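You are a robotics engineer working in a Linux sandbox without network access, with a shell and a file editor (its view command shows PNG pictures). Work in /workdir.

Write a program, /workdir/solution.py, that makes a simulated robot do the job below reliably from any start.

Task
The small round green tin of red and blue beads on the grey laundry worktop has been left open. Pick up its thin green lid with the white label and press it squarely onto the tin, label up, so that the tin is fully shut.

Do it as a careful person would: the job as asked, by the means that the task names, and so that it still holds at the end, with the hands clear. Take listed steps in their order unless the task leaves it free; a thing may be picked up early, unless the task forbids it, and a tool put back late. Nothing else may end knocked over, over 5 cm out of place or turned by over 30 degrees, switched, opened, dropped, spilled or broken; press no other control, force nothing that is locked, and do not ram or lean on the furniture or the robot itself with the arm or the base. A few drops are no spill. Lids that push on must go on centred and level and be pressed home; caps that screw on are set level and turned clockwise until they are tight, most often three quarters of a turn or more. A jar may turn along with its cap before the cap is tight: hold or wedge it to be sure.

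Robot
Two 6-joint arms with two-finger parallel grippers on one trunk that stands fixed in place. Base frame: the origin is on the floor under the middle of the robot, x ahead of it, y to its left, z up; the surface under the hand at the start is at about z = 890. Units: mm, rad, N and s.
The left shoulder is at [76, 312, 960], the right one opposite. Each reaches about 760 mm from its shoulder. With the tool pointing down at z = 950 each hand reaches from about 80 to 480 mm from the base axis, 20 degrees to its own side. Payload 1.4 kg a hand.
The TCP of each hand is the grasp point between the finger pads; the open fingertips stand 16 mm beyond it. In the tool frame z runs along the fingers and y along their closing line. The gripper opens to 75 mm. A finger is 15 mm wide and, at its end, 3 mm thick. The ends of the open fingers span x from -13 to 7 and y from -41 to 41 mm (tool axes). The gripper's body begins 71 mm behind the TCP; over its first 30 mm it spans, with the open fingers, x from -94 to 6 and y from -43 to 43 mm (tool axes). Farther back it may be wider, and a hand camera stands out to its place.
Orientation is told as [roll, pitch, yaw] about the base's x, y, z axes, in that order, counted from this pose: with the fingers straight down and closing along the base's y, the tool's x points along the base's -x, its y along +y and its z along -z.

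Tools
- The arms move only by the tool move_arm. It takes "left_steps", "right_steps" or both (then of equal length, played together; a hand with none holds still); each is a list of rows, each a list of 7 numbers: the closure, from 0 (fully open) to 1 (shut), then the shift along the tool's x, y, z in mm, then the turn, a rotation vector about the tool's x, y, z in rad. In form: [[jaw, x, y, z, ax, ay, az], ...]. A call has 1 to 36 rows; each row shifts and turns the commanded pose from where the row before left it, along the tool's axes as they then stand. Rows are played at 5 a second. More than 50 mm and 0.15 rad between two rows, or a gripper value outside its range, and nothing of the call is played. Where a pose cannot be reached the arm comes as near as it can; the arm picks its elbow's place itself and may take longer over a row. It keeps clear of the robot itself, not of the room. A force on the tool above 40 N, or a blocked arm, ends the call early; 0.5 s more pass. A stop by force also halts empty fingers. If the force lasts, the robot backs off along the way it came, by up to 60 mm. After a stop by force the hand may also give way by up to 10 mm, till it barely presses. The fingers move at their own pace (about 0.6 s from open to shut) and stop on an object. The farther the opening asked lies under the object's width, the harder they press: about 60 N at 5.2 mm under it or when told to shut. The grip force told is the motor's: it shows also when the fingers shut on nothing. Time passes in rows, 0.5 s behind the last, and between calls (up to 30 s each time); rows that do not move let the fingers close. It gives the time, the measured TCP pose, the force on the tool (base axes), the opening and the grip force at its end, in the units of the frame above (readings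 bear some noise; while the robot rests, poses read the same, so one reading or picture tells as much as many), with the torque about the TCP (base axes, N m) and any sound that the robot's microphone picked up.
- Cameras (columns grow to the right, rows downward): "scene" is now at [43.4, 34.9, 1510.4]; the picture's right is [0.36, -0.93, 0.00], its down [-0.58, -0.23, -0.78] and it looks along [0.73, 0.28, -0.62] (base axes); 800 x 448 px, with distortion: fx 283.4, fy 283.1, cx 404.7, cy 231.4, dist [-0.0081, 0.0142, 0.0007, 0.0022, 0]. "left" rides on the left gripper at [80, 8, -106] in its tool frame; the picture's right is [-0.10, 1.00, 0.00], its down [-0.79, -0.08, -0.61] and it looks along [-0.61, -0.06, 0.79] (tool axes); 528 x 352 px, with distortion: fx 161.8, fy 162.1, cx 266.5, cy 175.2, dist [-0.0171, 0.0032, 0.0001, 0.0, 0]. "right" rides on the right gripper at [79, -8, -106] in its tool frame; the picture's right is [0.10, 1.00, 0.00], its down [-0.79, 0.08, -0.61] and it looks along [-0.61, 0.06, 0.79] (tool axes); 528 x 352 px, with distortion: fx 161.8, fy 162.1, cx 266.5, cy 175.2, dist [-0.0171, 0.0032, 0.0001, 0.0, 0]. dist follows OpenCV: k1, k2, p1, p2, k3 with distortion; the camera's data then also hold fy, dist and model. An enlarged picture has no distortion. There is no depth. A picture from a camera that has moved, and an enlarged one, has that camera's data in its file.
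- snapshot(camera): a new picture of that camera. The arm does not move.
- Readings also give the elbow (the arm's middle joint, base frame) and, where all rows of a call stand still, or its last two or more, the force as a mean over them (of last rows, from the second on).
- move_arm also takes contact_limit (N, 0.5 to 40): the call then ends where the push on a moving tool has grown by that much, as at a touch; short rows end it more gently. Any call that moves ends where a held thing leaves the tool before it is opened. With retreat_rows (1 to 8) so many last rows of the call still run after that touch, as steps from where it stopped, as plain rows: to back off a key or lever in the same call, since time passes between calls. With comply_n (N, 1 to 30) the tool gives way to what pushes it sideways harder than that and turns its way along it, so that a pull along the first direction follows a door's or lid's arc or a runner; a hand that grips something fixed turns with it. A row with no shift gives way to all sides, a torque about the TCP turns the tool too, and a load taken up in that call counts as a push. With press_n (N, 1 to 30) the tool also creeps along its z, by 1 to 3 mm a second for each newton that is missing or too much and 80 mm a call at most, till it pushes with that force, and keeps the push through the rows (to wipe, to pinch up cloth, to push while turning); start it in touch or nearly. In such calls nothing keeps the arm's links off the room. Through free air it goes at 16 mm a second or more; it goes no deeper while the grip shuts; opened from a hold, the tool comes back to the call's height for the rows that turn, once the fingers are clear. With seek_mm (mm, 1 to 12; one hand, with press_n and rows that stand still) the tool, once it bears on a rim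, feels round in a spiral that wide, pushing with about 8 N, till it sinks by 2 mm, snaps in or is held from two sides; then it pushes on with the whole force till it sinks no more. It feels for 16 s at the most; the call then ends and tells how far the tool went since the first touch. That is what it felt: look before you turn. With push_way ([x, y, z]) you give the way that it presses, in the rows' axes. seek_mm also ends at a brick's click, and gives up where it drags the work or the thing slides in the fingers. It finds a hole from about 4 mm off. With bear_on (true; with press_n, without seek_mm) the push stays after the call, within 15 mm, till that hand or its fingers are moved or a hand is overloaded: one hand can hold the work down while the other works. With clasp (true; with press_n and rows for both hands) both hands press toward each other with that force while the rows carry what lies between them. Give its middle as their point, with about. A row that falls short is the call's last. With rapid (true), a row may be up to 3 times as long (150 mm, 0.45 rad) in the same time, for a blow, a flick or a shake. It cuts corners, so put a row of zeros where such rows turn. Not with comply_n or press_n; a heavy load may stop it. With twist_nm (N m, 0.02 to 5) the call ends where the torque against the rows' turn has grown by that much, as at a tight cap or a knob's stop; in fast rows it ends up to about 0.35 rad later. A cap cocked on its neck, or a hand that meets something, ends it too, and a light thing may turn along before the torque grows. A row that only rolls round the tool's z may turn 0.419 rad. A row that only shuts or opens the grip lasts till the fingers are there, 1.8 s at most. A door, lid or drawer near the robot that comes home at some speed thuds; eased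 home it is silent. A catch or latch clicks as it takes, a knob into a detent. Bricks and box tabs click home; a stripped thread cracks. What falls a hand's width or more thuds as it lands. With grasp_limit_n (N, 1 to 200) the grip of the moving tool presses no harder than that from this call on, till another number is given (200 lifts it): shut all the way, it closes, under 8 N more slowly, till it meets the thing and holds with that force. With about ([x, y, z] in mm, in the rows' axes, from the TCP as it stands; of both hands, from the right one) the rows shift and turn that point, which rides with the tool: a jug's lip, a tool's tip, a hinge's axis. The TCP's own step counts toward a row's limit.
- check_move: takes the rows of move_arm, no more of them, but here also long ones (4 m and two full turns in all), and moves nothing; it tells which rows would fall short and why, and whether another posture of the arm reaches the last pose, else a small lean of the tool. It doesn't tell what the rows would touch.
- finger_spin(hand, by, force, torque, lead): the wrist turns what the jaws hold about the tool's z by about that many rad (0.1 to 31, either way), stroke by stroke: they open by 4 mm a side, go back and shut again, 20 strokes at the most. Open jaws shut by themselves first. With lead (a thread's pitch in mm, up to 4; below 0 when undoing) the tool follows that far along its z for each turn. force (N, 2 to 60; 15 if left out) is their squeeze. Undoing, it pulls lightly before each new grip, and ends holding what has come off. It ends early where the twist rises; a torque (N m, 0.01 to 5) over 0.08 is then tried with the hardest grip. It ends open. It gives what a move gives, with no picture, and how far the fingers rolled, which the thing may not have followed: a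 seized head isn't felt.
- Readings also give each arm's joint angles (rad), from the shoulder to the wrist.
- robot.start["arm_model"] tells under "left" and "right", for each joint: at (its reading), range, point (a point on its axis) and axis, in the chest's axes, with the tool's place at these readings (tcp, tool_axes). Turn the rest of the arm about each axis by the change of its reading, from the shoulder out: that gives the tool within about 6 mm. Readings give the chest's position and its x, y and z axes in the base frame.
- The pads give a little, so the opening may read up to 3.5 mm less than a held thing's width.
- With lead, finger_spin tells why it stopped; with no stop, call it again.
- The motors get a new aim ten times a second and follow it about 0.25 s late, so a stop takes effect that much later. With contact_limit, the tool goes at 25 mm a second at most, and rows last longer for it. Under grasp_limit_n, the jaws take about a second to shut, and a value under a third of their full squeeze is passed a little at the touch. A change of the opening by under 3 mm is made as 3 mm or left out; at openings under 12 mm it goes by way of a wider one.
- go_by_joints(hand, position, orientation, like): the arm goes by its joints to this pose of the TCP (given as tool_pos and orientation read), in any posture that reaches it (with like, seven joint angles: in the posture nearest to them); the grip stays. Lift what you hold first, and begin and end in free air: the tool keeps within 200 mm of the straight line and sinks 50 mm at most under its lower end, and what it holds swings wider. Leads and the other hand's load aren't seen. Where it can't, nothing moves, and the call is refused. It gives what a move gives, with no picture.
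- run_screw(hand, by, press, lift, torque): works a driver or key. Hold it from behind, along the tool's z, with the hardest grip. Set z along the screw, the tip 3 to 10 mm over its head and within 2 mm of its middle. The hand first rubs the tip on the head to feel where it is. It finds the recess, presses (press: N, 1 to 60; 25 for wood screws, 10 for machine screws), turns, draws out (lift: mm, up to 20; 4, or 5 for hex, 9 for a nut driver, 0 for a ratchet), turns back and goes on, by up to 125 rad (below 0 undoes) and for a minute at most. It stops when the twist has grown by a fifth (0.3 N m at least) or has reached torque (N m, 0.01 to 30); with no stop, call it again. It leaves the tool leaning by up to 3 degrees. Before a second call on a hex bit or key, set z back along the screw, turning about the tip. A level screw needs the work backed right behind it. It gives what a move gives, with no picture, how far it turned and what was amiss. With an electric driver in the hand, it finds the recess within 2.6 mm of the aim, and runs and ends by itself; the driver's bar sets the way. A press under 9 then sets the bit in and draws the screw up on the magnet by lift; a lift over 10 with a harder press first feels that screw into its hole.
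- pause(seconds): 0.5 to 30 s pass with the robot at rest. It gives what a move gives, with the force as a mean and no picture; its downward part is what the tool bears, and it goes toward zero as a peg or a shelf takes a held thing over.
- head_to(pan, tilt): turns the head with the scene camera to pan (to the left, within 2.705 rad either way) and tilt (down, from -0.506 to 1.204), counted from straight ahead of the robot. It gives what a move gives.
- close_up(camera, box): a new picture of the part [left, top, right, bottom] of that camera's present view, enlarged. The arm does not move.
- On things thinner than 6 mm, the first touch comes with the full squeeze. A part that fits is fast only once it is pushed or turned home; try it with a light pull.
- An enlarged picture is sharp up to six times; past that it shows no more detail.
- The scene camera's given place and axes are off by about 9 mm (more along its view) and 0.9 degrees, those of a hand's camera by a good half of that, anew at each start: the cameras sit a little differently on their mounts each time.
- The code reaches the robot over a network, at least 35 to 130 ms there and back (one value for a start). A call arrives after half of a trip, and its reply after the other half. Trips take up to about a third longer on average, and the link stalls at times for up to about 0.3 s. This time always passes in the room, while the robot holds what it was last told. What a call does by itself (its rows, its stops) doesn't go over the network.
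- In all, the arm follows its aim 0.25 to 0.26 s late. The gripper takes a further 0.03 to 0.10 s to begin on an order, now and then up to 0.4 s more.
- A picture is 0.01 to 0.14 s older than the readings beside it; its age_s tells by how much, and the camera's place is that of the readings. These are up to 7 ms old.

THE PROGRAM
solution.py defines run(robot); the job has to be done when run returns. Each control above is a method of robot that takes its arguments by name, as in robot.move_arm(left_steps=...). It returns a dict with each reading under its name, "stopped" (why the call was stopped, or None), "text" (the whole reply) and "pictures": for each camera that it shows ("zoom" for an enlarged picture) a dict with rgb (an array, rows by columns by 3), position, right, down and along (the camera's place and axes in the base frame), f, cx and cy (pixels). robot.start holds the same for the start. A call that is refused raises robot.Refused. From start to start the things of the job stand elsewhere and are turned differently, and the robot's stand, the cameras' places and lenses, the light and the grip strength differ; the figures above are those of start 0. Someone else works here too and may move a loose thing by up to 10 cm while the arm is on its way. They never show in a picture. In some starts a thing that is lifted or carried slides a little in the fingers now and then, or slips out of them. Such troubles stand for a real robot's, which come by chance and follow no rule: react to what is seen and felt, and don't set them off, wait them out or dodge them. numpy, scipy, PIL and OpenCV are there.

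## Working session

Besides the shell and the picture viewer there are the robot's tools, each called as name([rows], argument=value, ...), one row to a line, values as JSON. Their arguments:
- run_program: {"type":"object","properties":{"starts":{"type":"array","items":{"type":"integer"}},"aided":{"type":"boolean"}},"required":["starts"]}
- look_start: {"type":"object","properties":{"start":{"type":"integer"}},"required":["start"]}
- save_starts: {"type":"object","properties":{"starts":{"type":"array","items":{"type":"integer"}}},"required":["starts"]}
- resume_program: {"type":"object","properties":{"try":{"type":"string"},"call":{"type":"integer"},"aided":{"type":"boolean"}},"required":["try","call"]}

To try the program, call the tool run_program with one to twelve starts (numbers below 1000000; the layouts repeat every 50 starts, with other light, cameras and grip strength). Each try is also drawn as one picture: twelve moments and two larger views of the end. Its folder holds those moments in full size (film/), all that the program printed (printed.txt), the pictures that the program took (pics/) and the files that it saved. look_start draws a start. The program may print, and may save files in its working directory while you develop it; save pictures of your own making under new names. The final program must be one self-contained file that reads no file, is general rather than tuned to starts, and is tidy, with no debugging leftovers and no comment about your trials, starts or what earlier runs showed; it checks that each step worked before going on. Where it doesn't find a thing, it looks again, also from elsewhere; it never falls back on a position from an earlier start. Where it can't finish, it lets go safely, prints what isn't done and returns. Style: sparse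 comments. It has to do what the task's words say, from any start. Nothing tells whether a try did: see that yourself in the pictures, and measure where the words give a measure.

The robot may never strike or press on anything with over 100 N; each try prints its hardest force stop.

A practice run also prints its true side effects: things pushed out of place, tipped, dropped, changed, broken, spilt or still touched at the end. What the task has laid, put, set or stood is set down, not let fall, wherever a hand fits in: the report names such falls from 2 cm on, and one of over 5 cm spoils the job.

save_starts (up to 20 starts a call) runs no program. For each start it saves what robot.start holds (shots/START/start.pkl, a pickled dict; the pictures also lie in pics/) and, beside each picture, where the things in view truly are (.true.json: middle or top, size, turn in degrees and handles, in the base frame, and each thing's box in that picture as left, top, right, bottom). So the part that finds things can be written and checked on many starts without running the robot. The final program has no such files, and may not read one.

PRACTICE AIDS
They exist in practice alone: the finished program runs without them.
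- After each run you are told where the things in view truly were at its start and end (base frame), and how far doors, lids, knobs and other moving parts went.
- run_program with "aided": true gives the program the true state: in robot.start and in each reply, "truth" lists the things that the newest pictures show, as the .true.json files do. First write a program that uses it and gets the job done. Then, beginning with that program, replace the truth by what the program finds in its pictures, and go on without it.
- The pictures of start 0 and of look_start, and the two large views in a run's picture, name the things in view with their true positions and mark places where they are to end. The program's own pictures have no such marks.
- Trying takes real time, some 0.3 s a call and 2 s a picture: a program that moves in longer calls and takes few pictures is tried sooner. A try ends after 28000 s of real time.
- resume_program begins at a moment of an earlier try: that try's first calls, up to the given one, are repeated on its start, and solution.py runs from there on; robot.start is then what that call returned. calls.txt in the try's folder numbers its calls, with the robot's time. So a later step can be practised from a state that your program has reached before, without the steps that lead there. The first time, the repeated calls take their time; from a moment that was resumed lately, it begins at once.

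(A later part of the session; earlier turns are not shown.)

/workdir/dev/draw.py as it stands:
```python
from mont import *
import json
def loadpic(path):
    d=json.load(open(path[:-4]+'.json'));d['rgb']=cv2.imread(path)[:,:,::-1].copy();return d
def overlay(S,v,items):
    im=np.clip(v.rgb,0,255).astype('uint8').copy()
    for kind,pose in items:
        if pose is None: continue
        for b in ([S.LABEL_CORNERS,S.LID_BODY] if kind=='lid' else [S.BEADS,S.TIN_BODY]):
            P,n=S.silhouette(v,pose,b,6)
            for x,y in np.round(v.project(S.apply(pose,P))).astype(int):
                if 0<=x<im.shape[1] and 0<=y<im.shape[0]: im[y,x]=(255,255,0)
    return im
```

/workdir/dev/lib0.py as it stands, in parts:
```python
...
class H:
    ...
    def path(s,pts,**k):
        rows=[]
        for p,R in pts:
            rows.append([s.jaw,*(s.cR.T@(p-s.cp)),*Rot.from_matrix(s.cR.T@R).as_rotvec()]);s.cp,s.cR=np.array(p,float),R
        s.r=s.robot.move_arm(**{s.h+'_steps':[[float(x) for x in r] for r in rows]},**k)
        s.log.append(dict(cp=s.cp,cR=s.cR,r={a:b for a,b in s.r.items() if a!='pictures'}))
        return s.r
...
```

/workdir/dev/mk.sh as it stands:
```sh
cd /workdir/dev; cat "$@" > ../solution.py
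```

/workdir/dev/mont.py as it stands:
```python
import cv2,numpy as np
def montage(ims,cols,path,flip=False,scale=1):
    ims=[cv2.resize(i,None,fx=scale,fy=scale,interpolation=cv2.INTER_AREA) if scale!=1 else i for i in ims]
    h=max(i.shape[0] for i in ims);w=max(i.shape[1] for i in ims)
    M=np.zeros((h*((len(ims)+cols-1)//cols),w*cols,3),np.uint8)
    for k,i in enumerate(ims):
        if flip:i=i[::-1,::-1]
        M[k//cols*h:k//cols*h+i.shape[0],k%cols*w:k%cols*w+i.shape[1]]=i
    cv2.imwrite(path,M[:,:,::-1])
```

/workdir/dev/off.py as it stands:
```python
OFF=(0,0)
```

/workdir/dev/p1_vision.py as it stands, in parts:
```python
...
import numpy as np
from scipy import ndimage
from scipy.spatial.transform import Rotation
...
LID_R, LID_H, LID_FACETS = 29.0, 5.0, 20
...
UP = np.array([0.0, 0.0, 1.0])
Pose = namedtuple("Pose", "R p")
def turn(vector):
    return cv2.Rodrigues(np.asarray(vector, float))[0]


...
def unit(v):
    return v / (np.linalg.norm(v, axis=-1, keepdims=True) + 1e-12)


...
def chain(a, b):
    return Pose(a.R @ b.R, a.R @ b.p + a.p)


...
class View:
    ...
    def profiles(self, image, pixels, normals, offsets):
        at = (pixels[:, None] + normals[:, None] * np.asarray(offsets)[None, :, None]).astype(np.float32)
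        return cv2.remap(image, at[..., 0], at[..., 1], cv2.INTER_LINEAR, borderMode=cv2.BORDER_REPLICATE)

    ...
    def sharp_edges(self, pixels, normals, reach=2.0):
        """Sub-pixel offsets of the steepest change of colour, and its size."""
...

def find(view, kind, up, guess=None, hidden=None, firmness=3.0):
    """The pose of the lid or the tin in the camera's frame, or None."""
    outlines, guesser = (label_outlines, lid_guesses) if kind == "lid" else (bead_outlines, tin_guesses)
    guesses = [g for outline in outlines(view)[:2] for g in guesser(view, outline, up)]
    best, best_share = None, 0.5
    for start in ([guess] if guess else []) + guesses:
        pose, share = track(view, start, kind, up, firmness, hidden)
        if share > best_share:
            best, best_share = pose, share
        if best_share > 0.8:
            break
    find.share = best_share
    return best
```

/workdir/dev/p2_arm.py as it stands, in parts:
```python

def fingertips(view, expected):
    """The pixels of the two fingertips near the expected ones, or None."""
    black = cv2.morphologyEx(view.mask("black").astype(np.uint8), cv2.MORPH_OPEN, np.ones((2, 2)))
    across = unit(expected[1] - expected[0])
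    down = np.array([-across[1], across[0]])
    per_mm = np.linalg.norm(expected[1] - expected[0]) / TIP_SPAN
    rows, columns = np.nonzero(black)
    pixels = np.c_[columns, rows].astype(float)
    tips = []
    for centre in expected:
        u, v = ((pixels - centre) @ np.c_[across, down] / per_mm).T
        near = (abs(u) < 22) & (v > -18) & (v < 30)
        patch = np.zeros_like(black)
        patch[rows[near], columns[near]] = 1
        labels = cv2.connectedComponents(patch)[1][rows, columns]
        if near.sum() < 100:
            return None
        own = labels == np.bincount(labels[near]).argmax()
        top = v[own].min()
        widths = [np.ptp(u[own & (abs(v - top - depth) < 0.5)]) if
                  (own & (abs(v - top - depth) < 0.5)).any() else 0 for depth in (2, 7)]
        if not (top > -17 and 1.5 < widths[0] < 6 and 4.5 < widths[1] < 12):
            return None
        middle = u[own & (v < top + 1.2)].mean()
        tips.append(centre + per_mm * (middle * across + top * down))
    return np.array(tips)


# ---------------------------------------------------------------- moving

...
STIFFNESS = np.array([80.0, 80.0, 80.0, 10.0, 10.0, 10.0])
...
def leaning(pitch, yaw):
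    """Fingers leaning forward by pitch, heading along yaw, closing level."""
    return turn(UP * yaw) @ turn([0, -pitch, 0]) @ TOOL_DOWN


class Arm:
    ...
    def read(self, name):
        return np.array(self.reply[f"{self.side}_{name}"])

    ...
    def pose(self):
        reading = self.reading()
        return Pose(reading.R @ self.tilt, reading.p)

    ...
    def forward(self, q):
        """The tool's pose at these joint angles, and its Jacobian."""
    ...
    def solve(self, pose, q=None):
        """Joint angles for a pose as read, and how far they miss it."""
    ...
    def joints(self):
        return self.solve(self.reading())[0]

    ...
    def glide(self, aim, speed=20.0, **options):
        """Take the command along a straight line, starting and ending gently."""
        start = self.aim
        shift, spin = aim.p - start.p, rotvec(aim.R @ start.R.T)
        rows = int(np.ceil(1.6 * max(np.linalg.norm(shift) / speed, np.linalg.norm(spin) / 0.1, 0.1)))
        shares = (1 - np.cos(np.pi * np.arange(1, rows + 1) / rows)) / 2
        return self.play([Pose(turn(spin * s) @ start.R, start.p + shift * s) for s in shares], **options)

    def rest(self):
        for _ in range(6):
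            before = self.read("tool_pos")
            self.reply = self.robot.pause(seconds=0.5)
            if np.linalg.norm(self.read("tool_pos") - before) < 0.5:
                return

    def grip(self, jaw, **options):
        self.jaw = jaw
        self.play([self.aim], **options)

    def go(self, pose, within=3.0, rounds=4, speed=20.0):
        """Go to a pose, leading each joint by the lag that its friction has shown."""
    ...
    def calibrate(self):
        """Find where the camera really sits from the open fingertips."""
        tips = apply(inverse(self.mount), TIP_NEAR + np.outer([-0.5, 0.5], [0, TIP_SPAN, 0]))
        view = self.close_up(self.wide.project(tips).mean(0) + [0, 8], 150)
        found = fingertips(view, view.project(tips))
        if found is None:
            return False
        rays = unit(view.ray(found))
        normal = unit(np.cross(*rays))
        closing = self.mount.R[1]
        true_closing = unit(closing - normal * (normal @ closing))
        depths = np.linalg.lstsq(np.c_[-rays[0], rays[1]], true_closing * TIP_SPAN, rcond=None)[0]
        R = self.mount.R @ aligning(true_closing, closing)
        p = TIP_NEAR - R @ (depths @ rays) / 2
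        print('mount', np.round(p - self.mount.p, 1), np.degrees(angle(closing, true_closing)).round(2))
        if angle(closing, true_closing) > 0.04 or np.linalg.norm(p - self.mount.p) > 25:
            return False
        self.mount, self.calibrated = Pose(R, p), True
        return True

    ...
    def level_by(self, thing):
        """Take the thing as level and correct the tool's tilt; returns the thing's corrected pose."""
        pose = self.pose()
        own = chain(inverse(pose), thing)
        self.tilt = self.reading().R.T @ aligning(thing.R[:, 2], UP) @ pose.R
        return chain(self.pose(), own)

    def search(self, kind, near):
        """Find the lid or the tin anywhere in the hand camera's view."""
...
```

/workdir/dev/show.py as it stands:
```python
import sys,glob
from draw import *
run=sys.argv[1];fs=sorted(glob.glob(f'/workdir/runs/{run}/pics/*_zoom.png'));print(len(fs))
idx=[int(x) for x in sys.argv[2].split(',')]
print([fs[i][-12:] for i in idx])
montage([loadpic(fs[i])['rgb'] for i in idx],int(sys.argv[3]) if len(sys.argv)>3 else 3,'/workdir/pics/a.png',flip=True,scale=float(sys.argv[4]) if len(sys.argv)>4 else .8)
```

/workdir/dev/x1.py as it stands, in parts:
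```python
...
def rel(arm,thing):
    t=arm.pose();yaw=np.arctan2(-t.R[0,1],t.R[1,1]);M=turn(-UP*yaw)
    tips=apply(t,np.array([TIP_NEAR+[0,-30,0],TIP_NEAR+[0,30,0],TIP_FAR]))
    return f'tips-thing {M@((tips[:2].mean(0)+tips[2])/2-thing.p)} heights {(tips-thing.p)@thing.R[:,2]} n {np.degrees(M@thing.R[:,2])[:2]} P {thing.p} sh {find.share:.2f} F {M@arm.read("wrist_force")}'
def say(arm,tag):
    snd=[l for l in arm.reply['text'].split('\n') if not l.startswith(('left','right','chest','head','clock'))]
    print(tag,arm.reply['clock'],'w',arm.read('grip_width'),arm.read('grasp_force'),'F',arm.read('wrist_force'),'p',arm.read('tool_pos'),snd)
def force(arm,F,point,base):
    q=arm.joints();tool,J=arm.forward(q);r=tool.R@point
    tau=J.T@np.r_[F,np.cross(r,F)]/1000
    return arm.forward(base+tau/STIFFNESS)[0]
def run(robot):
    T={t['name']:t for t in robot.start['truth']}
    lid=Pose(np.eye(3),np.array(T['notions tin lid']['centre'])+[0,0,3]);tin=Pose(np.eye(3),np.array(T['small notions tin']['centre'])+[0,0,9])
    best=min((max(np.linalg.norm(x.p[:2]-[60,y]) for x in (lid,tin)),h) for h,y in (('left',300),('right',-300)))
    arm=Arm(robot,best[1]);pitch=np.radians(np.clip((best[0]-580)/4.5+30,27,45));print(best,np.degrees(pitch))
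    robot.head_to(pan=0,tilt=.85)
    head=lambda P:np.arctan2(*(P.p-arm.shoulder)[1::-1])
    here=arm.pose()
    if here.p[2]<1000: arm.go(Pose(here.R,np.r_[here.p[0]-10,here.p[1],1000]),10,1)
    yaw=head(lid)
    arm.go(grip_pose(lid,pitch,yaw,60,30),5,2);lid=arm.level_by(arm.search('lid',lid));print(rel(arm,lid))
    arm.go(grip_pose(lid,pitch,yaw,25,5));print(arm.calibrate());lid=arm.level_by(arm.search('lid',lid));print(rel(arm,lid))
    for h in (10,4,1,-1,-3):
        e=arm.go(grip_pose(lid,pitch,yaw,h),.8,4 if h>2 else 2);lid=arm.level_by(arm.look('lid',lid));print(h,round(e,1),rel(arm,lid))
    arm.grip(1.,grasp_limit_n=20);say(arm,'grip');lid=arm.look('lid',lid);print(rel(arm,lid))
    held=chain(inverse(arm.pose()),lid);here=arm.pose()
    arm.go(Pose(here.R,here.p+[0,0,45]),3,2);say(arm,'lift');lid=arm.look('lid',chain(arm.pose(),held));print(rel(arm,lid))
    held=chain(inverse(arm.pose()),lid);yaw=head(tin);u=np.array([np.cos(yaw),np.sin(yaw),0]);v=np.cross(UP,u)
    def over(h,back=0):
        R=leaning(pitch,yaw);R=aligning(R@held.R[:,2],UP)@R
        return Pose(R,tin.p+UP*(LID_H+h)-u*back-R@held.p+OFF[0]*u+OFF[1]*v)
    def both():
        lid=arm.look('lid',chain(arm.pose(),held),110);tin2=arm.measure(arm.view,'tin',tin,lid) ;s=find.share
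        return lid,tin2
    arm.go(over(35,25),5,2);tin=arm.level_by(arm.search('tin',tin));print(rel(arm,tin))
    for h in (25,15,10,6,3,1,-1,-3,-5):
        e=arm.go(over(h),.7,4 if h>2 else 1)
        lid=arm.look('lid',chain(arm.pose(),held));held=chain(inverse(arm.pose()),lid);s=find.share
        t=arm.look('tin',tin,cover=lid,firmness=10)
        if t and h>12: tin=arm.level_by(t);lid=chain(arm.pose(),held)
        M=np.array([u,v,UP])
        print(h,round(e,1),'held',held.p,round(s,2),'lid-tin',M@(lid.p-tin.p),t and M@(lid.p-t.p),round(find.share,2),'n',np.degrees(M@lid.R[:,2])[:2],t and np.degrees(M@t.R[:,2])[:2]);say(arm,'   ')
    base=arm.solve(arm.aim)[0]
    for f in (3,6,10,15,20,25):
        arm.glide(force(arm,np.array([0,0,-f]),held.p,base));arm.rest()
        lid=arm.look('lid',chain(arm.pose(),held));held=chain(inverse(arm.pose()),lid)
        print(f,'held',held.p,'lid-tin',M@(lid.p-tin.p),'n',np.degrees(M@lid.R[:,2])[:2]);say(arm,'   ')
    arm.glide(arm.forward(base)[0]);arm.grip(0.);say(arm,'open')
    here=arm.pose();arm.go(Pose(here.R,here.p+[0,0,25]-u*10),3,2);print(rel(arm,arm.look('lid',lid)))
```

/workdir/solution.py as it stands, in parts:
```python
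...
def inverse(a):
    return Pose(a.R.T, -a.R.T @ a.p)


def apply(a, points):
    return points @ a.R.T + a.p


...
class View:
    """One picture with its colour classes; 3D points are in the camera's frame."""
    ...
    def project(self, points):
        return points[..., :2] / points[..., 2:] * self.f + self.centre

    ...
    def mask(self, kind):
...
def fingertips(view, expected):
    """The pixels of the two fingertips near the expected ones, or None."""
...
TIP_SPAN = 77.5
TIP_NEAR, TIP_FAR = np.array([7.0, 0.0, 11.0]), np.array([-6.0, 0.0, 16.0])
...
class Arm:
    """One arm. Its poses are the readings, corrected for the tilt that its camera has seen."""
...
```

View /workdir/pics/a.png

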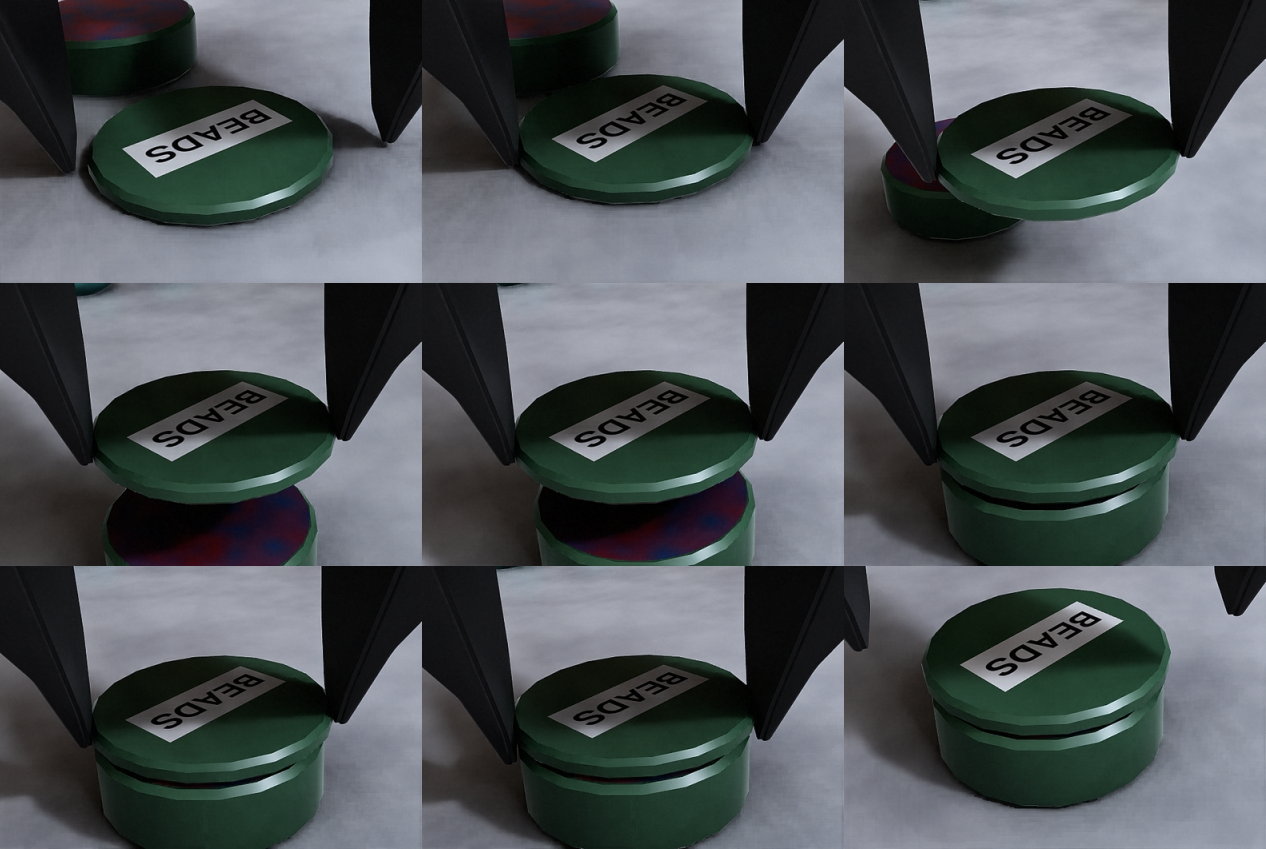

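```bash
cd /workdir/dev; cat > an6.py <<'E'
import sys,glob,pickle
from draw import *
sys.path.insert(0,'/workdir')
import solution as S
from solution import *
class Rb: pass
def armfor(s,h):
    r=Rb();r.start=pickle.load(open(f'../shots/{s}/start.pkl','rb'));return Arm(r,h)
if __name__=='__main__':
  fs=sorted(glob.glob('../runs/006_start9/pics/*_zoom.png'))
  a=armfor(9,'left');v=View(loadpic(fs[1]))
  tips = apply(inverse(a.mount), TIP_NEAR + np.outer([-0.5, 0.5], [0, TIP_SPAN, 0]))
  print(v.project(tips),fingertips(v,v.project(tips)))
  m=v.mask('black')
  montage([v.rgb.clip(0,255).astype('uint8'),np.dstack([m*255,v.mask('green')*255,v.mask('beads')*255]).astype('uint8')],2,'../pics/a.png')
E
python3 an6.py
```

```text
[[102.97 161.9 ]
 [422.33 135.16]] None
```

View /workdir/pics/a.png

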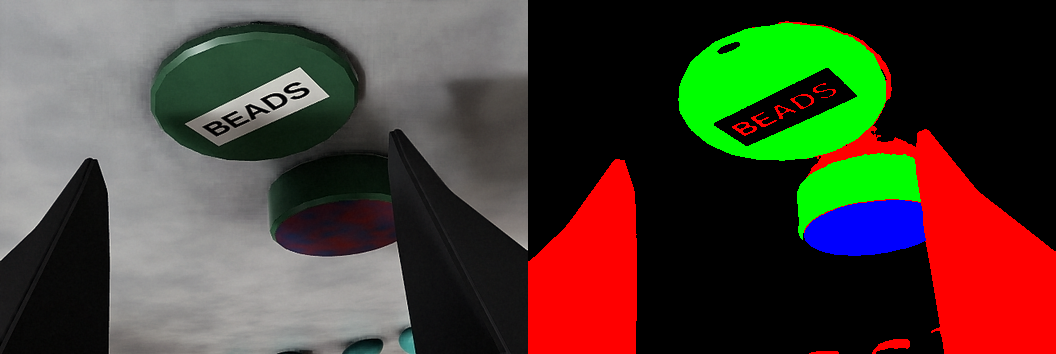

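```bash
cd /workdir/dev; cat > an7.py <<'E'
from an6 import *
for s,h,i in ((1,'right',1),(8,'left',1),(16,'right',1),(4,'left',1)):
    a=armfor(s,h);v=View(pickle.load(open(f'../runs/005_start{s}/log.pkl','rb'))['out'][i]['pic'])
    tips = apply(inverse(a.mount), TIP_NEAR + np.outer([-0.5, 0.5], [0, TIP_SPAN, 0]));e=v.project(tips)
    f=fingertips(v,e);print(s,h,e.ravel(),f)
    if f is None: continue
    ac=unit(f[1]-f[0]);dn=np.array([-ac[1],ac[0]]);k=np.linalg.norm(f[1]-f[0])/TIP_SPAN
    m=v.mask('black').astype(np.float32)
    for j,sg in ((0,1),(1,-1)):
        out=[]
        for d in (.5,1,2,4,6,8,10,12,15,18,22,26):
            us=np.arange(-25,25,.05);r=v.profiles(m,(f[j]+dn*d*k)[None],(ac*sg*k)[None],us)[0]>.5
            out.append((d,us[r].min(),us[r].max()) if r.any() else (d,0,0))
        print(np.array(out).T)
E
python3 an7.py
```

```text
1 right [ 78.81 125.59 453.89 156.97] None
8 left [ 80.32 158.65 452.15 127.98] [[ 64.45 136.72]
 [454.42 102.88]]
[[  0.5    1.     2.     4.     6.     8.    10.    12.    15.    18.    22.    26.  ]
 [ -1.6   -2.2   -3.1   -4.9   -6.85  -8.55 -10.35 -12.2  -25.   -25.   -25.   -25.  ]
 [  1.45   1.5    1.8    2.2    2.65   3.05   3.1    2.9    2.85   2.6    2.25   1.9 ]]
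[[  0.5    1.     2.     4.     6.     8.    10.    12.    15.    18.    22.    26.  ]
 [ -1.3   -1.7   -2.4   -3.85  -5.45  -6.85  -8.35 -10.05 -12.2  -25.   -25.   -25.  ]
 [  1.8    1.85   2.1    2.3    2.65   3.05   3.     3.     2.9    2.9    2.65   2.6 ]]
16 right [ 78.14 127.12 452.2  158.26] None
4 left [ 77.73 158.01 450.75 126.95] None
```

```bash
cd /workdir/dev; python3 - <<'E'
s=open('p2_arm.py').read()
a=s.index('def fingertips');b=s.index('# ---------------------------------------------------------------- moving')
new='''def fingertip(view, expected, inward, down, aside):
    """The pixel of a fingertip near the expected one, or None.

    inward and down are one mm in pixels; aside is how far the finger stands from the camera sideways.
    """
    flare = 0.4 + 0.011 * aside
    sides = [((-1.1 - 11 * flare, 11), (-1.1 - flare, 1)), ((-0.9, 0), (1.0, 0)),
             ((1.5, 0.7), (3.05, 8)), ((3.05, 9), (2.85, 15))]
    shade = np.log(view.light + 0.1)
    slope = np.dstack([cv2.Sobel(shade, cv2.CV_32F, 1, 0), cv2.Sobel(shade, cv2.CV_32F, 0, 1)]) / 8
    score, outline, normals = 0, [], []
    for side in sides:
        a, b = np.array(side) @ np.array([inward, down])
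        points = np.linspace(a, b, max(8, int(np.linalg.norm(b - a) / 2)))
        normal = unit((b - a)[::-1] * [1, -1])
        normal *= np.sign(normal @ (a - 8 * down))
        rising = np.pad(np.clip(slope @ normal, -0.05, 0.08), 150)
        for x, y in np.round(points).astype(int) + 150:
            score = score + rising[y:y + view.size[1], x:x + view.size[0]]
        outline.append(points), normals.append(np.tile(normal, (len(points), 1)))
    outline, normals = np.vstack(outline), np.vstack(normals)
    rows, columns = np.indices(score.shape)
    score[np.hypot(columns - expected[0], rows - expected[1]) > 22 * np.linalg.norm(down)] = -np.inf
    tip = np.array(np.unravel_index(score.argmax(), score.shape)[::-1], float)
    for _ in range(3):
        offset, contrast = view.sharp_edges(tip + outline, normals)
        root = np.sqrt((contrast > 10) / (1 + offset ** 2))
        tip += np.linalg.lstsq(normals * root[:, None], offset * root, rcond=None)[0]
    dark = view.profiles(view.light, tip + outline, normals, [-3])[:, 0] < 0.45
    print('tip',np.mean(dark & (contrast > 10) & (abs(offset) < 1.3)))
    return tip if np.mean(dark & (contrast > 10) & (abs(offset) < 1.3)) > 0.6 else None


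'''
s=s[:a]+new+s[b:]
s=s.replace('''        found = fingertips(view, view.project(tips))
        if found is None:
            return False
''','''        expected = view.project(tips)
        across = (expected[1] - expected[0]) / TIP_SPAN
        down = across[::-1] * [-1, 1]
        found = [fingertip(view, pixel, -side * across, down, TIP_SPAN / 2 - side * self.mount.p[1])
                 for pixel, side in zip(expected, (-1, 1))]
        if any(tip is None for tip in found):
            return False
''')
open('p2_arm.py','w').write(s)
E
sh mk.sh p1_vision.py p2_arm.py off.py x1.py
cat > an7.py <<'E'
from an6 import *
cases=[(s,h,pickle.load(open(f'../runs/005_start{s}/log.pkl','rb'))['out'][1]['pic']) for s,h in ((1,'right'),(8,'left'),(16,'right'),(4,'left'))]
fs=sorted(glob.glob('../runs/006_start9/pics/*_zoom.png'))
cases+=[(9,'left',loadpic(fs[i])) for i in (1,3,7)]
for s,h,p in cases:
    a=armfor(s,h);a.close_up=lambda *x:View(p);print(s,a.calibrate())
E
python3 an7.py
```

```text
tip 0.9428571428571428
tip 0.6666666666666666
mount [ 3.5  1.7 -5. ] 0.11
1 True
tip 0.7887323943661971
tip 0.9565217391304348
mount [-7.3  0.9  1.4] 0.0
8 True
tip 0.42857142857142855
tip 0.7916666666666666
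16 False
tip 0.7361111111111112
tip 0.7971014492753623
mount [-1.1  1.8  1.7] 0.13
4 True
tip 0.9838709677419355
tip 0.55
9 False
tip 0.7439024390243902
tip 0.5
9 False
tip 0.8375
tip 0.7564102564102564
mount [ 2.3  4.9 -5.8] 0.4
9 True
```

```bash
cd /workdir/dev; cat > an8.py <<'E'
from an6 import *
import solution as S
np.set_printoptions(precision=1)
cases=[(s,h,pickle.load(open(f'../runs/005_start{s}/log.pkl','rb'))['out'][1]['pic']) for s,h in ((1,'right'),(16,'right'))]
fs=sorted(glob.glob('../runs/006_start9/pics/*_zoom.png'))
cases+=[(9,'left',loadpic(fs[i])) for i in (1,7)]
o=View.sharp_edges;n=[0]
def se(self,p,nn,reach=2.):
    r=o(self,p,nn,reach);n[0]+=1
    if n[0]%3==0: print(p[0],r[0][::3])
    return r
View.sharp_edges=se
for s,h,p in cases:
    a=armfor(s,h);a.close_up=lambda *x:View(p);print(s,a.calibrate())
E
python3 an8.py
```

```text
[ 27.5 176.2] [-1.2 -1.  -0.8 -0.6 -0.3 -0.2 -0.   0.2  0.4  0.6  1.   1.7 -0.5  1.   0.6  0.5 -0.  -0.2 -0.5 -0.5 -0.4 -0.2 -0.1 -0.3]
tip 0.9428571428571428
[485.9 216. ] [-1.6  1.  -0.1 -1.6  0.5 -0.3  0.7  0.9  1.4  1.6  2.   2.5  2.5  1.1  0.4  0.5  0.6  0.3  0.2 -0.1  2.5  0.1 -0.3 -0.8]
tip 0.6666666666666666
mount [ 3.5  1.7 -5. ] 0.11
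1 True
[ 64.9 210.5] [-2.5 -2.2 -1.5 -0.9 -0.1  0.4  1.2  1.8  2.4  2.5 -0.3 -2.5  1.  -2.5 -1.1  2.5  2.5  1.8  0.2 -0.3 -0.4 -0.2 -0.2 -0.1]
tip 0.42857142857142855
[506.1 234.6] [-1.9 -1.7 -1.3 -1.1 -0.6 -0.4 -0.1  0.1  0.   0.7  0.3  2.5  1.8  0.4  0.1  0.2  0.2  0.4  0.5 -0.3 -0.7 -0.9 -1.1 -1.4]
tip 0.7916666666666666
16 False
[ 49.7 206.8] [-0.6 -0.3 -0.2 -0.1  0.   0.3  0.4  0.5  0.7  0.3  0.1 -1.3 -0.5 -0.3 -0.1  0.2  0.1  0.4  0.4  0.3  0.2]
tip 0.9838709677419355
[437.7 172.7] [-1.7 -1.3 -1.  -0.7 -0.3 -0.   0.3  0.6  0.8  2.   0.5  0.9  0.1 -0.3 -0.6 -1.4 -1.6 -1.7 -1.5 -1.6]
tip 0.55
9 False
[-13.4 239. ] [-2.5  0.8 -0.8  2.5 -0.3 -0.1 -0.   0.1  0.4  0.4  0.7  0.9 -0.  -0.2 -2.3 -0.5 -0.5 -0.4 -0.3 -0.1  0.1  0.   0.7  0.6  0.4  0.3  0.1]
tip 0.8375
[499.1 198.6] [-1.3 -1.2 -0.9 -0.8 -0.5 -0.1  0.   0.3  0.4  0.8  1.   1.3 -0.5 -0.2  2.5  2.5  2.   1.3  1.   0.4 -0.4 -0.8 -0.9 -0.9 -1.  -0.9]
tip 0.7564102564102564
mount [ 2.3  4.9 -5.8] 0.4
9 True
```

```bash
cd /workdir/dev; python3 - <<'E'
s=open('p2_arm.py').read()
a=s.index('def fingertip');b=s.index('# ---------------------------------------------------------------- moving')
new='''def fingertip(view, expected, inward, down, aside):
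    """The pixel of a fingertip near the expected one, or None.

    inward and down are one mm in pixels; aside is how far the finger stands from the camera sideways.
    """
    flare = 0.35 + 0.011 * aside
    outer, cap = ((-1.2 - flare, 1), (-1.2 - 8 * flare, 8)), ((-0.7, 0), (0.3, 0))
    inner, flank = ((1.65, 1.2), (2.65, 6)), ((3.05, 9), (2.9, 14))
    shade = np.log(cv2.GaussianBlur(view.light, (0, 0), 1.0) + 0.1)
    slope = np.dstack([cv2.Sobel(shade, cv2.CV_32F, 1, 0), cv2.Sobel(shade, cv2.CV_32F, 0, 1)]) / 8
    score, sides = 0, []
    for side in (outer, inner, cap, flank):
        a, b = np.array(side) @ np.array([inward, down])
        points = np.linspace(a, b, 16)
        normal = unit((b - a)[::-1] * [1, -1])
        normal *= np.sign(normal @ (a - 8 * down))
        rising = np.pad(np.clip(slope @ normal, -0.05, 0.08), 150)
        for x, y in np.round(points).astype(int) + 150:
            score = score + rising[y:y + view.size[1], x:x + view.size[0]]
        sides.append((points, np.tile(normal, (16, 1))))
    rows, columns = np.indices(score.shape)
    score[np.hypot(columns - expected[0], rows - expected[1]) > 22 * np.linalg.norm(down)] = -np.inf
    tip = np.array(np.unravel_index(score.argmax(), score.shape)[::-1], float)
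    for _ in range(2):
        shifts, agree = [], []
        for points, normals in sides[:3]:
            offset, contrast = view.sharp_edges(tip + points, normals, 3.0)
            lean, shift = stats.siegelslopes(offset)
            dark = view.profiles(view.light, tip + points, normals, [-3])[:, 0] < 0.5
            agree.append(np.mean(dark & (contrast > 10) & (abs(offset - shift - lean * np.arange(16)) < 0.8)))
            shifts.append(shift + 8 * lean * (len(shifts) == 2))
        tip += np.linalg.lstsq(np.array([n[0] for _, n in sides[:3]]) * [[1], [1], [3]],
                               np.array(shifts) * [1, 1, 3], rcond=None)[0]
    print('tip',agree,tip,shifts)
    return tip if min(agree) > 0.6 else None


'''
s=s[:a]+new+s[b:]
open('p2_arm.py','w').write(s)
E
sed -i 's/^from scipy import ndimage/from scipy import ndimage, stats/' p1_vision.py
sh mk.sh p1_vision.py p2_arm.py off.py x1.py; python3 an7.py | sed 's/np.float64//g' | cut -c1-150
```

```text
tip [(1.0), (1.0), (0.9375)] [ 77.65 125.19] [(-0.01863781407882925), (0.0006917041859455519), (-0.03708834946155548)]
tip [(0.875), (1.0), (1.0)] [437.23 155.31] [(0.12318649573717266), (0.13089724006131292), (0.6042800471186638)]
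mount [ 3.2  1.7 -5.3] 0.01
1 True
tip [(1.0), (1.0), (1.0)] [ 64.72 134.06] [(0.30861730379983787), (0.28963178592837524), (-0.11182935908436775)]
tip [(1.0), (1.0), (0.9375)] [452.1  100.71] [(0.4935492719523609), (0.36593396962659125), (-0.20609959191642702)]
mount [-7.2  0.9  1.6] 0.07
8 True
tip [(0.6875), (1.0), (0.875)] [118.81 147.09] [(-0.736146819917485), (-0.6570249166106805), (0.24908649176359177)]
tip [(0.875), (1.0), (0.875)] [457.23 174.71] [(-0.6364758300728032), (-0.6873639133409597), (0.05582481618039309)]
mount [10.3 -6.2 -9.7] 0.01
16 True
tip [(0.875), (1.0), (1.0)] [ 64.37 159.57] [(0.4221641163652142), (0.3493228535433965), (0.06747429817914963)]
tip [(0.625), (1.0), (1.0)] [442.61 120.95] [(0.6839352697134018), (-0.06513612066522584), (3.5)]
mount [-1.9  2.   1.6] 1.05
4 True
tip [(1.0), (1.0), (1.0)] [ 90.44 157.48] [(-0.07397748689566341), (0.0015582870692014972), (-0.0237225154414773)]
tip [(1.0), (0.0625), (0.375)] [401.89 134.13] [(-0.18547336123883723), (-2.214158335855852), (2.7232931891286913)]
9 False
tip [(0.6875), (1.0), (1.0)] [ 32.   198.26] [(0.35322321131825446), (0.3131853421218693), (0.7054818198084831)]
tip [(1.0), (1.0), (0.9375)] [447.58 159.13] [(-0.3027022102226814), (-0.041655781208077114), (-0.09538263455033302)]
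mount [ 1.7  5.2 -6.3] 0.54
9 True
tip [(1.0), (1.0), (1.0)] [ 40.47 174.36] [(0.14503026753664017), (0.09680701078226173), (-0.02361705612080789)]
tip [(1.0), (1.0), (0.5625)] [440.23 136.31] [(-0.9966788070612691), (-0.7617517828941345), (0.10069916117936373)]
9 False
```

```bash
cd /workdir/dev; python3 - <<'E'
s=open('x1.py').read()
a=s.index("    for h in (25,15,10,6,3,1");
s=s[:a]+'''    M=np.array([u,v,UP])
    def look():
        nonlocal held
        lid=arm.look('lid',chain(arm.pose(),held));held=chain(inverse(arm.pose()),lid);s=find.share
        t=arm.look('tin',tin,cover=lid,firmness=10)
        print('held',held.p,round(s,2),'lid-tin',M@(lid.p-tin.p),t and M@(lid.p-t.p),round(find.share,2),'n',np.degrees(M@lid.R[:,2])[:2],t and np.degrees(M@t.R[:,2])[:2]);say(arm,'   ')
        return lid,t
    for h in (25,15,10,6,3,1.5,1.5):
        e=arm.go(over(h),.5,4);print(h,round(e,1),end=' ')
        lid,t=look()
        if t: tin=arm.level_by(t) if h>12 else Pose(tin.R,t.p)
    q=arm.joints();base=q+np.where(arm.solve(force(arm,np.array([0,0,-5]),held.p,q))[0]>q,arm.lag_up,arm.lag_down)*.8
    for f in (0,1,2,3,6,10,15,20,25,30):
        arm.glide(force(arm,np.array([0,0,-f]),held.p,base));print(f,end=' ');say(arm,'');arm.rest()
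        lid,t=look()
    arm.glide(arm.forward(base)[0]);arm.grip(0.);say(arm,'open')
    here=arm.pose();arm.go(Pose(here.R,here.p+[0,0,25]-u*10),3,2);print(rel(arm,arm.look('lid',lid)))
    print('end')
'''
s=s.replace("for h in (10,4,1,-1,-3):","for h in (10,6,3,2):").replace("4 if h>2 else 2","4 if h>4 else 1").replace("grasp_limit_n=20","grasp_limit_n=45")
s=s.replace("lid=arm.level_by(arm.look('lid',lid));print(h,","lid=arm.level_by(arm.look('lid',lid));arm.calibrated or arm.calibrate();print(h,")
s=s.replace("def run(robot):","def run(robot):\n    try: run1(robot)\n    finally: print(' '*1500)\ndef run1(robot):")
open('x1.py','w').write(s)
E
sed -i "/print('tip'/d; s/^def find(view/def find(view/" p2_arm.py; sed -i 's/best, best_share = None, 0.5/best, best_share = None, 0.4/' p1_vision.py
sh mk.sh p1_vision.py p2_arm.py off.py x1.py
```

```text
(no output)
```

run_program(starts=[3], aided=true)

```text
start 3: the program crashed; ended at 31 s after 38 calls; force stops 0; side effects: none; picture: runs/007_start3/film.png
truly, at the start (base frame, mm): small notions tin middle [454.0, -51.0, 899.0], turned -153.0 degrees; thimble middle [517.0, -200.0, 900.0], turned 90.0 degrees; sock middle [547.0, 395.0, 895.0], its own corners (two of the hem, then the upper outer ends) [[699.0, 513.0, 899.0], [497.0, 470.0, 892.0], [432.0, 232.0, 893.0], [511.0, 218.0, 894.0]], the middle of its top edge [576.0, 438.0, 892.0], 100% lying open; notions tin lid middle [470.0, 70.0, 892.0], turned 90.0 degrees; washing machine power button middle [304.0, -250.0, 760.0], slid to -0.0 (shut 0.0, open 2.0); washing machine start button middle [304.0, -355.0, 760.0], slid to -0.0 (shut 0.0, open 2.0); washing machine soap drawer middle [387.0, 86.0, 770.0], slid to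 0.0 (shut 0.0, open 200.0); laundry capsule middle [795.0, -183.0, 898.0], turned 151.0 degrees; laundry capsule middle [793.0, -122.0, 899.0], turned 131.0 degrees; washing machine program dial middle [296.0, -95.0, 776.0], turned to -0.0 degrees (shut 0.0, open 315.0); laundry capsule middle [800.0, -57.0, 898.0], turned 111.0 degrees; laundry capsule middle [793.0, 0.0, 899.0], turned 90.0 degrees
truly, at the end (base frame, mm): small notions tin middle [454.0, -51.0, 899.0], turned -153.0 degrees; notions tin lid middle [486.0, 66.0, 892.0], turned 81.0 degrees; thimble middle [517.0, -200.0, 900.0], turned 90.0 degrees; washing machine soap drawer middle [387.0, 86.0, 770.0], slid to 0.0 (shut 0.0, open 200.0); washing machine program dial middle [296.0, -95.0, 776.0], turned to -0.0 degrees (shut 0.0, open 315.0); washing machine power button middle [304.0, -250.0, 760.0], slid to -0.0 (shut 0.0, open 2.0); washing machine start button middle [304.0, -355.0, 760.0], slid to -0.0 (shut 0.0, open 2.0); laundry capsule middle [795.0, -183.0, 898.0], turned 151.0 degrees; laundry capsule middle [793.0, -122.0, 899.0], turned 131.0 degrees; laundry capsule middle [793.0, 0.0, 899.0], turned 90.0 degrees; laundry capsule middle [800.0, -57.0, 898.0], turned 111.0 degrees; washer water valve middle [795.0, 120.0, 1078.0], turned to 0.0 degrees (shut 0.0, open 90.0)
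truly, parts that move: washing machine power button slides from 0 (shut) to 2 (open) mm: -0 at the start, -0 to -0 on the way, -0 at the end; washing machine start button slides from 0 (shut) to 2 (open) mm: -0 at the start, -0 to -0 on the way, -0 at the end; washing machine soap drawer slides from 0 (shut) to 200 (open) mm: 0 at the start, 0 to 0 on the way, 0 at the end; washing machine program dial turns from 0 (shut) to 315 (open) degrees: -0 at the start, -0 to -0 on the way, -0 at the end; washer water valve turns from 0 (shut) to 90 (open) degrees: 0 at the start, 0 to 0 on the way, 0 at the end
8] n [-0.25  0.05] P [479.01  62.09 909.12] sh 0.95 F [ 0.6   0.57 -2.2 ]
tips-thing [-38.96   4.26  70.84] heights [69.88 70.18 71.65] n [0. 0.] P [448.91 -58.47 919.38] sh 0.70 F [-5.65  0.32 -1.7 ]
25 1.5                                                                                                                                                                                                                                                                                                                                                                                                                                                                                                                                                                                                                                                                                                                                                                                                                                                                                                                                                                                                                                                                                                                                                                                                                                                                                                                                                                                                                                                                                                                                                             
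Traceback (most recent call last):
  File "solution.py", line 555, in run
    try: run1(robot)
         ~~~~^^^^^^^
  File "solution.py", line 591, in run1
    lid,t=look()
          ~~~~^^
  File "solution.py", line 585, in look
    lid=arm.look('lid',chain(arm.pose(),held));held=chain(inverse(arm.pose()),lid);s=find.share
                                                    ~~~~~^^^^^^^^^^^^^^^^^^^^^^^^^
  File "solution.py", line 45, in chain
    return Pose(a.R @ b.R, a.R @ b.p + a.p)
                      ^^^
AttributeError: 'NoneType' object has no attribute 'R'
```

```bash
cd /workdir/runs/007_start3; head -16 printed.txt | cut -c1-200; cd ../../dev; sed -i "s/finally: print(' '\*1500)/finally: pass/" x1.py; python3 show.py 007_start3 2,3,-6,-5,-4,-3 3 .7
```

```text
(np.float64(527.6712992005534), 'left') 27.0
tips-thing [-27.03   4.8   45.35] heights [44.24 45.66 45.76] n [-0.  0.] P [464.58  67.97 904.75] sh 0.90 F [-4.45  0.65 -1.5 ]
mount [-0.6 -2.1 -3.4] 0.29
True
tips-thing [-5.41  1.66 17.98] heights [17.27 17.29 18.69] n [ 0. -0.] P [463.42  66.31 907.35] sh 0.88 F [-0.74  0.5   1.2 ]
10 0.5 tips-thing [-0.68  0.24  6.04] heights [5.32 5.33 6.76] n [-0. -0.] P [463.51  66.07 906.8 ] sh 0.90 F [-5.05  0.59 -0.9 ]
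6 0.7 tips-thing [-0.3  -0.4   1.07] heights [0.36 0.37 1.77] n [-0.  0.] P [463.27  65.93 907.56] sh 0.91 F [-1.82  0.58 -3.9 ]
3 2.3 tips-thing [ 1.69 -0.48  0.27] heights [-0.5  -0.5   1.05] n [ 0. -0.] P [463.4   65.91 907.51] sh 0.90 F [3.35 0.98 1.6 ]
2 0.8 tips-thing [ 0.3  -0.41 -2.13] heights [-2.91 -2.84 -1.38] n [0. 0.] P [463.14  66.2  906.59] sh 0.89 F [5.07 0.79 1.9 ]
grip 19.9 w 0.0 38.3 F [-2.3  1.6 -1.1] p [459.2  67.9 918.1] []
tips-thing [-434.52   53.38  285.89] heights [283.94 284.2  285.69] n [0.15 0.18] P [ 817.02 -194.2   620.01] sh 0.41 F [-2.79  0.27 -1.1 ]
lift 22.7 w 0.0 39.0 F [ 0.8  0.2 -2.2] p [459.6  67.9 962. ] []
tips-thing [-13.99  -4.42  40.67] heights [39.92 40.05 41.48] n [-0.25  0.05] P [479.01  62.09 909.12] sh 0.95 F [ 0.6   0.57 -2.2 ]
tips-thing [-38.96   4.26  70.84] heights [69.88 70.18 71.65] n [0. 0.] P [448.91 -58.47 919.38] sh 0.70 F [-5.65  0.32 -1.7 ]
25 1.5                                                                                                                                                                                                  
Traceback (most recent call last):
11
['012_zoom.png', '017_zoom.png', '024_zoom.png', '026_zoom.png', '028_zoom.png', '032_zoom.png']
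```

View /workdir/pics/a.png

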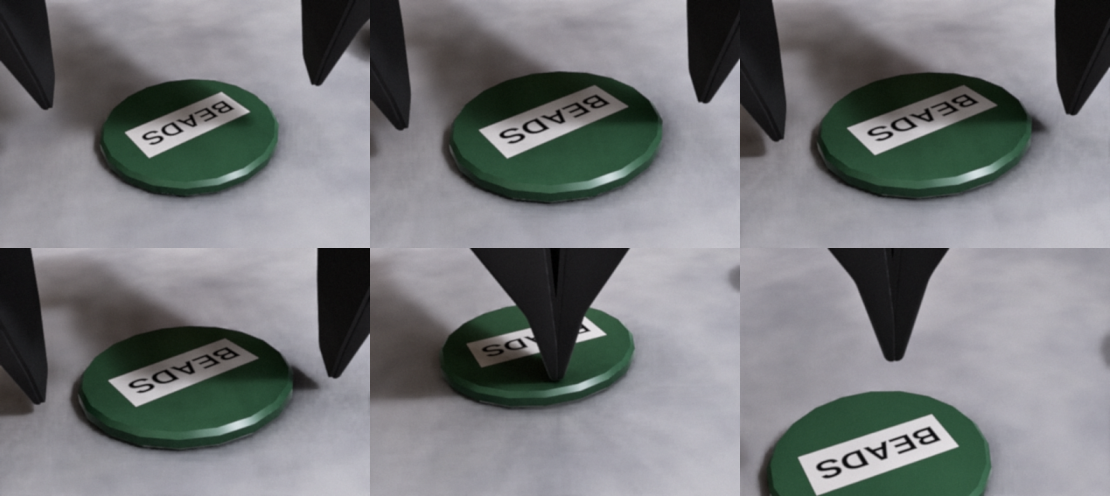

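```bash
cd /workdir/dev; sed -i 's/^TIP_NEAR, TIP_FAR = .*/TIP_NEAR, TIP_FAR = np.array([6.5, 0.0, 15.0]), np.array([-4.8, 0.0, 16.0])/' p2_arm.py
cat > xc.py <<'E'

np.set_printoptions(linewidth=200,suppress=True,precision=1)
def grip_pose(lid,pitch,yaw,height=0.,back=0.):
    R=leaning(pitch,yaw)
    return Pose(R,lid.p-R@TIP_NEAR+UP*(height-LID_H)-back*np.array([np.cos(yaw),np.sin(yaw),0]))
def rel(arm,thing):
    t=arm.pose();yaw=np.arctan2(-t.R[0,1],t.R[1,1]);M=turn(-UP*yaw)
    tips=apply(t,np.array([TIP_NEAR+[0,-30,0],TIP_NEAR+[0,30,0]]))
    return f'apex-thing {M@(tips.mean(0)-thing.p)} h {(tips-thing.p)@thing.R[:,2]} n {np.degrees(M@thing.R[:,2])[:2]} P {M@thing.p} sh {find.share:.2f} F {M@arm.read("wrist_force")} w {arm.read("grip_width")}'
def say(arm,tag):
    snd=[l for l in arm.reply['text'].split('\n') if not l.startswith(('left','right','chest','head','clock'))]
    print(tag,arm.reply['clock'],'w',arm.read('grip_width'),arm.read('grasp_force'),'F',arm.read('wrist_force'),'p',arm.read('tool_pos'),snd or '')
def force(arm,F,point,base):
    q=arm.joints();tool,J=arm.forward(q);r=tool.R@point
    tau=J.T@np.r_[F,np.cross(r,F)]/1000
    return arm.forward(base+tau/STIFFNESS)[0]
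def setup(robot):
    T={t['name']:t for t in robot.start['truth']}
    lid=Pose(np.eye(3),np.array(T['notions tin lid']['centre'])+[0,0,3]);tin=Pose(np.eye(3),np.array(T['small notions tin']['centre'])+[0,0,9])
    best=min((max(np.linalg.norm(x.p[:2]-[60,y]) for x in (lid,tin)),h) for h,y in (('left',300),('right',-300)))
    arm=Arm(robot,best[1]);pitch=np.radians(np.clip((best[0]-580)/4.5+30,27,45));print(best,np.degrees(pitch))
    robot.head_to(pan=0,tilt=.85)
    head=lambda P:np.arctan2(*(P.p-arm.shoulder)[1::-1])
    here=arm.pose()
    if here.p[2]<1000: arm.go(Pose(here.R,np.r_[here.p[0]-10,here.p[1],1000]),10,1)
    yaw=head(lid)
    arm.go(grip_pose(lid,.2,yaw,70,60),10,1);arm.calibrate()
    arm.go(grip_pose(lid,pitch,yaw,45,20),5,2);lid=arm.level_by(arm.search('lid',lid));arm.calibrated or arm.calibrate()
    return arm,lid,tin,pitch,head
def down(arm,lid,pitch,yaw,back):
    for h in (20,8,3,0,-1):
        e=arm.go(grip_pose(lid,pitch,yaw,h,back),.8 if h<10 else 2,4 if h>2 else 1);lid=arm.level_by(arm.look('lid',lid))
        if h<3 and apply(arm.pose(),TIP_NEAR)[2]-lid.p[2]<-4.4: break
    return lid
E
cat > x2.py <<'E'
def run(robot):
    arm,lid,tin,pitch,head=setup(robot)
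    for pitch in np.radians([20,30,43]):
      for back in (-3,0,3,6):
        yaw=head(lid);lid=down(arm,lid,pitch,yaw,back);print(round(np.degrees(pitch)),back,rel(arm,lid))
        arm.grip(.14);arm.grip(1.,grasp_limit_n=30);l=arm.look('lid',lid)
        if arm.read('grip_width')>50:
            lid=l;print('   grip',rel(arm,lid));held=chain(inverse(arm.pose()),lid);here=arm.pose()
            arm.go(Pose(here.R,here.p+[0,0,10]),3,1);print('   lift',rel(arm,arm.look('lid',chain(arm.pose(),held))));arm.go(here,1,2)
        else: print('   LOST')
        arm.grip(0.);here=arm.pose();arm.go(Pose(here.R,here.p+[0,0,25]),3,1);lid=arm.search('lid',lid)
E
sh mk.sh p1_vision.py p2_arm.py xc.py x2.py
```

```text
(no output)
```

run_program(starts=[3], aided=true)

```text
start 3: the program crashed; ended at 50 s after 64 calls; force stops 0; side effects: none; picture: runs/008_start3/film.png
truly, at the start (base frame, mm): small notions tin middle [454.0, -51.0, 899.0], turned -153.0 degrees; thimble middle [517.0, -200.0, 900.0], turned 90.0 degrees; sock middle [547.0, 395.0, 895.0], its own corners (two of the hem, then the upper outer ends) [[699.0, 513.0, 899.0], [497.0, 470.0, 892.0], [432.0, 232.0, 893.0], [511.0, 218.0, 894.0]], the middle of its top edge [576.0, 438.0, 892.0], 100% lying open; notions tin lid middle [470.0, 70.0, 892.0], turned 90.0 degrees; washing machine power button middle [304.0, -250.0, 760.0], slid to -0.0 (shut 0.0, open 2.0); washing machine start button middle [304.0, -355.0, 760.0], slid to -0.0 (shut 0.0, open 2.0); washing machine soap drawer middle [387.0, 86.0, 770.0], slid to 0.0 (shut 0.0, open 200.0); laundry capsule middle [795.0, -183.0, 898.0], turned 151.0 degrees; laundry capsule middle [793.0, -122.0, 899.0], turned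 131.0 degrees; washing machine program dial middle [296.0, -95.0, 776.0], turned to -0.0 degrees (shut 0.0, open 315.0); laundry capsule middle [800.0, -57.0, 898.0], turned 111.0 degrees; laundry capsule middle [793.0, 0.0, 899.0], turned 90.0 degrees
truly, at the end (base frame, mm): small notions tin middle [454.0, -51.0, 899.0], turned -153.0 degrees; notions tin lid middle [481.0, 66.0, 892.0], turned 101.0 degrees; washing machine soap drawer middle [387.0, 86.0, 770.0], slid to 0.0 (shut 0.0, open 200.0); thimble middle [517.0, -200.0, 900.0], turned 90.0 degrees; washing machine program dial middle [296.0, -95.0, 776.0], turned to -0.0 degrees (shut 0.0, open 315.0); sock middle [547.0, 395.0, 895.0], its own corners (two of the hem, then the upper outer ends) [[699.0, 513.0, 899.0], [497.0, 470.0, 892.0], [432.0, 232.0, 893.0], [511.0, 218.0, 894.0]], the middle of its top edge [576.0, 438.0, 892.0], 100% lying open; laundry capsule middle [793.0, 0.0, 899.0], turned 90.0 degrees; washing machine power button middle [304.0, -250.0, 760.0], slid to -0.0 (shut 0.0, open 2.0); washing machine start button middle [304.0, -355.0, 760.0], slid to -0.0 (shut 0.0, open 2.0); laundry capsule middle [795.0, -183.0, 898.0], turned 151.0 degrees; laundry capsule middle [800.0, -57.0, 898.0], turned 111.0 degrees; washer water valve middle [795.0, 120.0, 1078.0], turned to 0.0 degrees (shut 0.0, open 90.0); laundry capsule middle [793.0, -122.0, 899.0], turned 131.0 degrees
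truly, parts that move: washing machine power button slides from 0 (shut) to 2 (open) mm: -0 at the start, -0 to -0 on the way, -0 at the end; washing machine start button slides from 0 (shut) to 2 (open) mm: -0 at the start, -0 to -0 on the way, -0 at the end; washing machine soap drawer slides from 0 (shut) to 200 (open) mm: 0 at the start, 0 to 0 on the way, 0 at the end; washing machine program dial turns from 0 (shut) to 315 (open) degrees: -0 at the start, -0 to -0 on the way, -0 at the end; washer water valve turns from 0 (shut) to 90 (open) degrees: 0 at the start, 0 to 0 on the way, 0 at the end
(np.float64(527.6712992005534), 'left') 27.0
mount [-1.  -2.1  0.6] 0.33
20 -3 apex-thing [ 3.1 -1.9 -5.2] h [-5.2 -5.3] n [ 0. -0.] P [372.1 290.2 903.1] sh 0.80 F [ 3.7 -0.3  1.3] w 74.9
   grip apex-thing [ 1.7 -0.3 -6.7] h [-6.7 -6.8] n [-0.2 -0. ] P [371.3 290.3 903.1] sh 0.83 F [ 5.5 -0.4  1. ] w 58.4
   lift apex-thing [ 1.7 -0.3 -6.7] h [-6.7 -6.7] n [0.2 0. ] P [369.5 290.4 911.7] sh 0.82 F [-0.8  0.2 -2.2] w 58.4
20 0 apex-thing [-0.7  0.7 -4. ] h [-4.1 -4. ] n [-0. -0.] P [371.3 290.5 902.3] sh 0.84 F [-5.8 -0.6 -0.6] w 74.5
   grip apex-thing [-8.8 -0.4 -5. ] h [-5.2 -4.8] n [0.3 0.2] P [379.6 291.2 904.7] sh 0.80 F [-2.2  0.  -3.2] w 51.8
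Traceback (most recent call last):
  File "solution.py", line 578, in run
    arm.go(Pose(here.R,here.p+[0,0,10]),3,1);print('   lift',rel(arm,arm.look('lid',chain(arm.pose(),held))));arm.go(here,1,2)
    ~~~~~~^^^^^^^^^^^^^^^^^^^^^^^^^^^^^^^^^^
  File "solution.py", line 458, in go
    raise Trouble(f"the {self.side} arm was stopped: {stopped}")
<run_path>.Trouble: the left arm was stopped: stopped in row 1 (left hand): the held thing left the tool; the commanded pose is now the measured one
```

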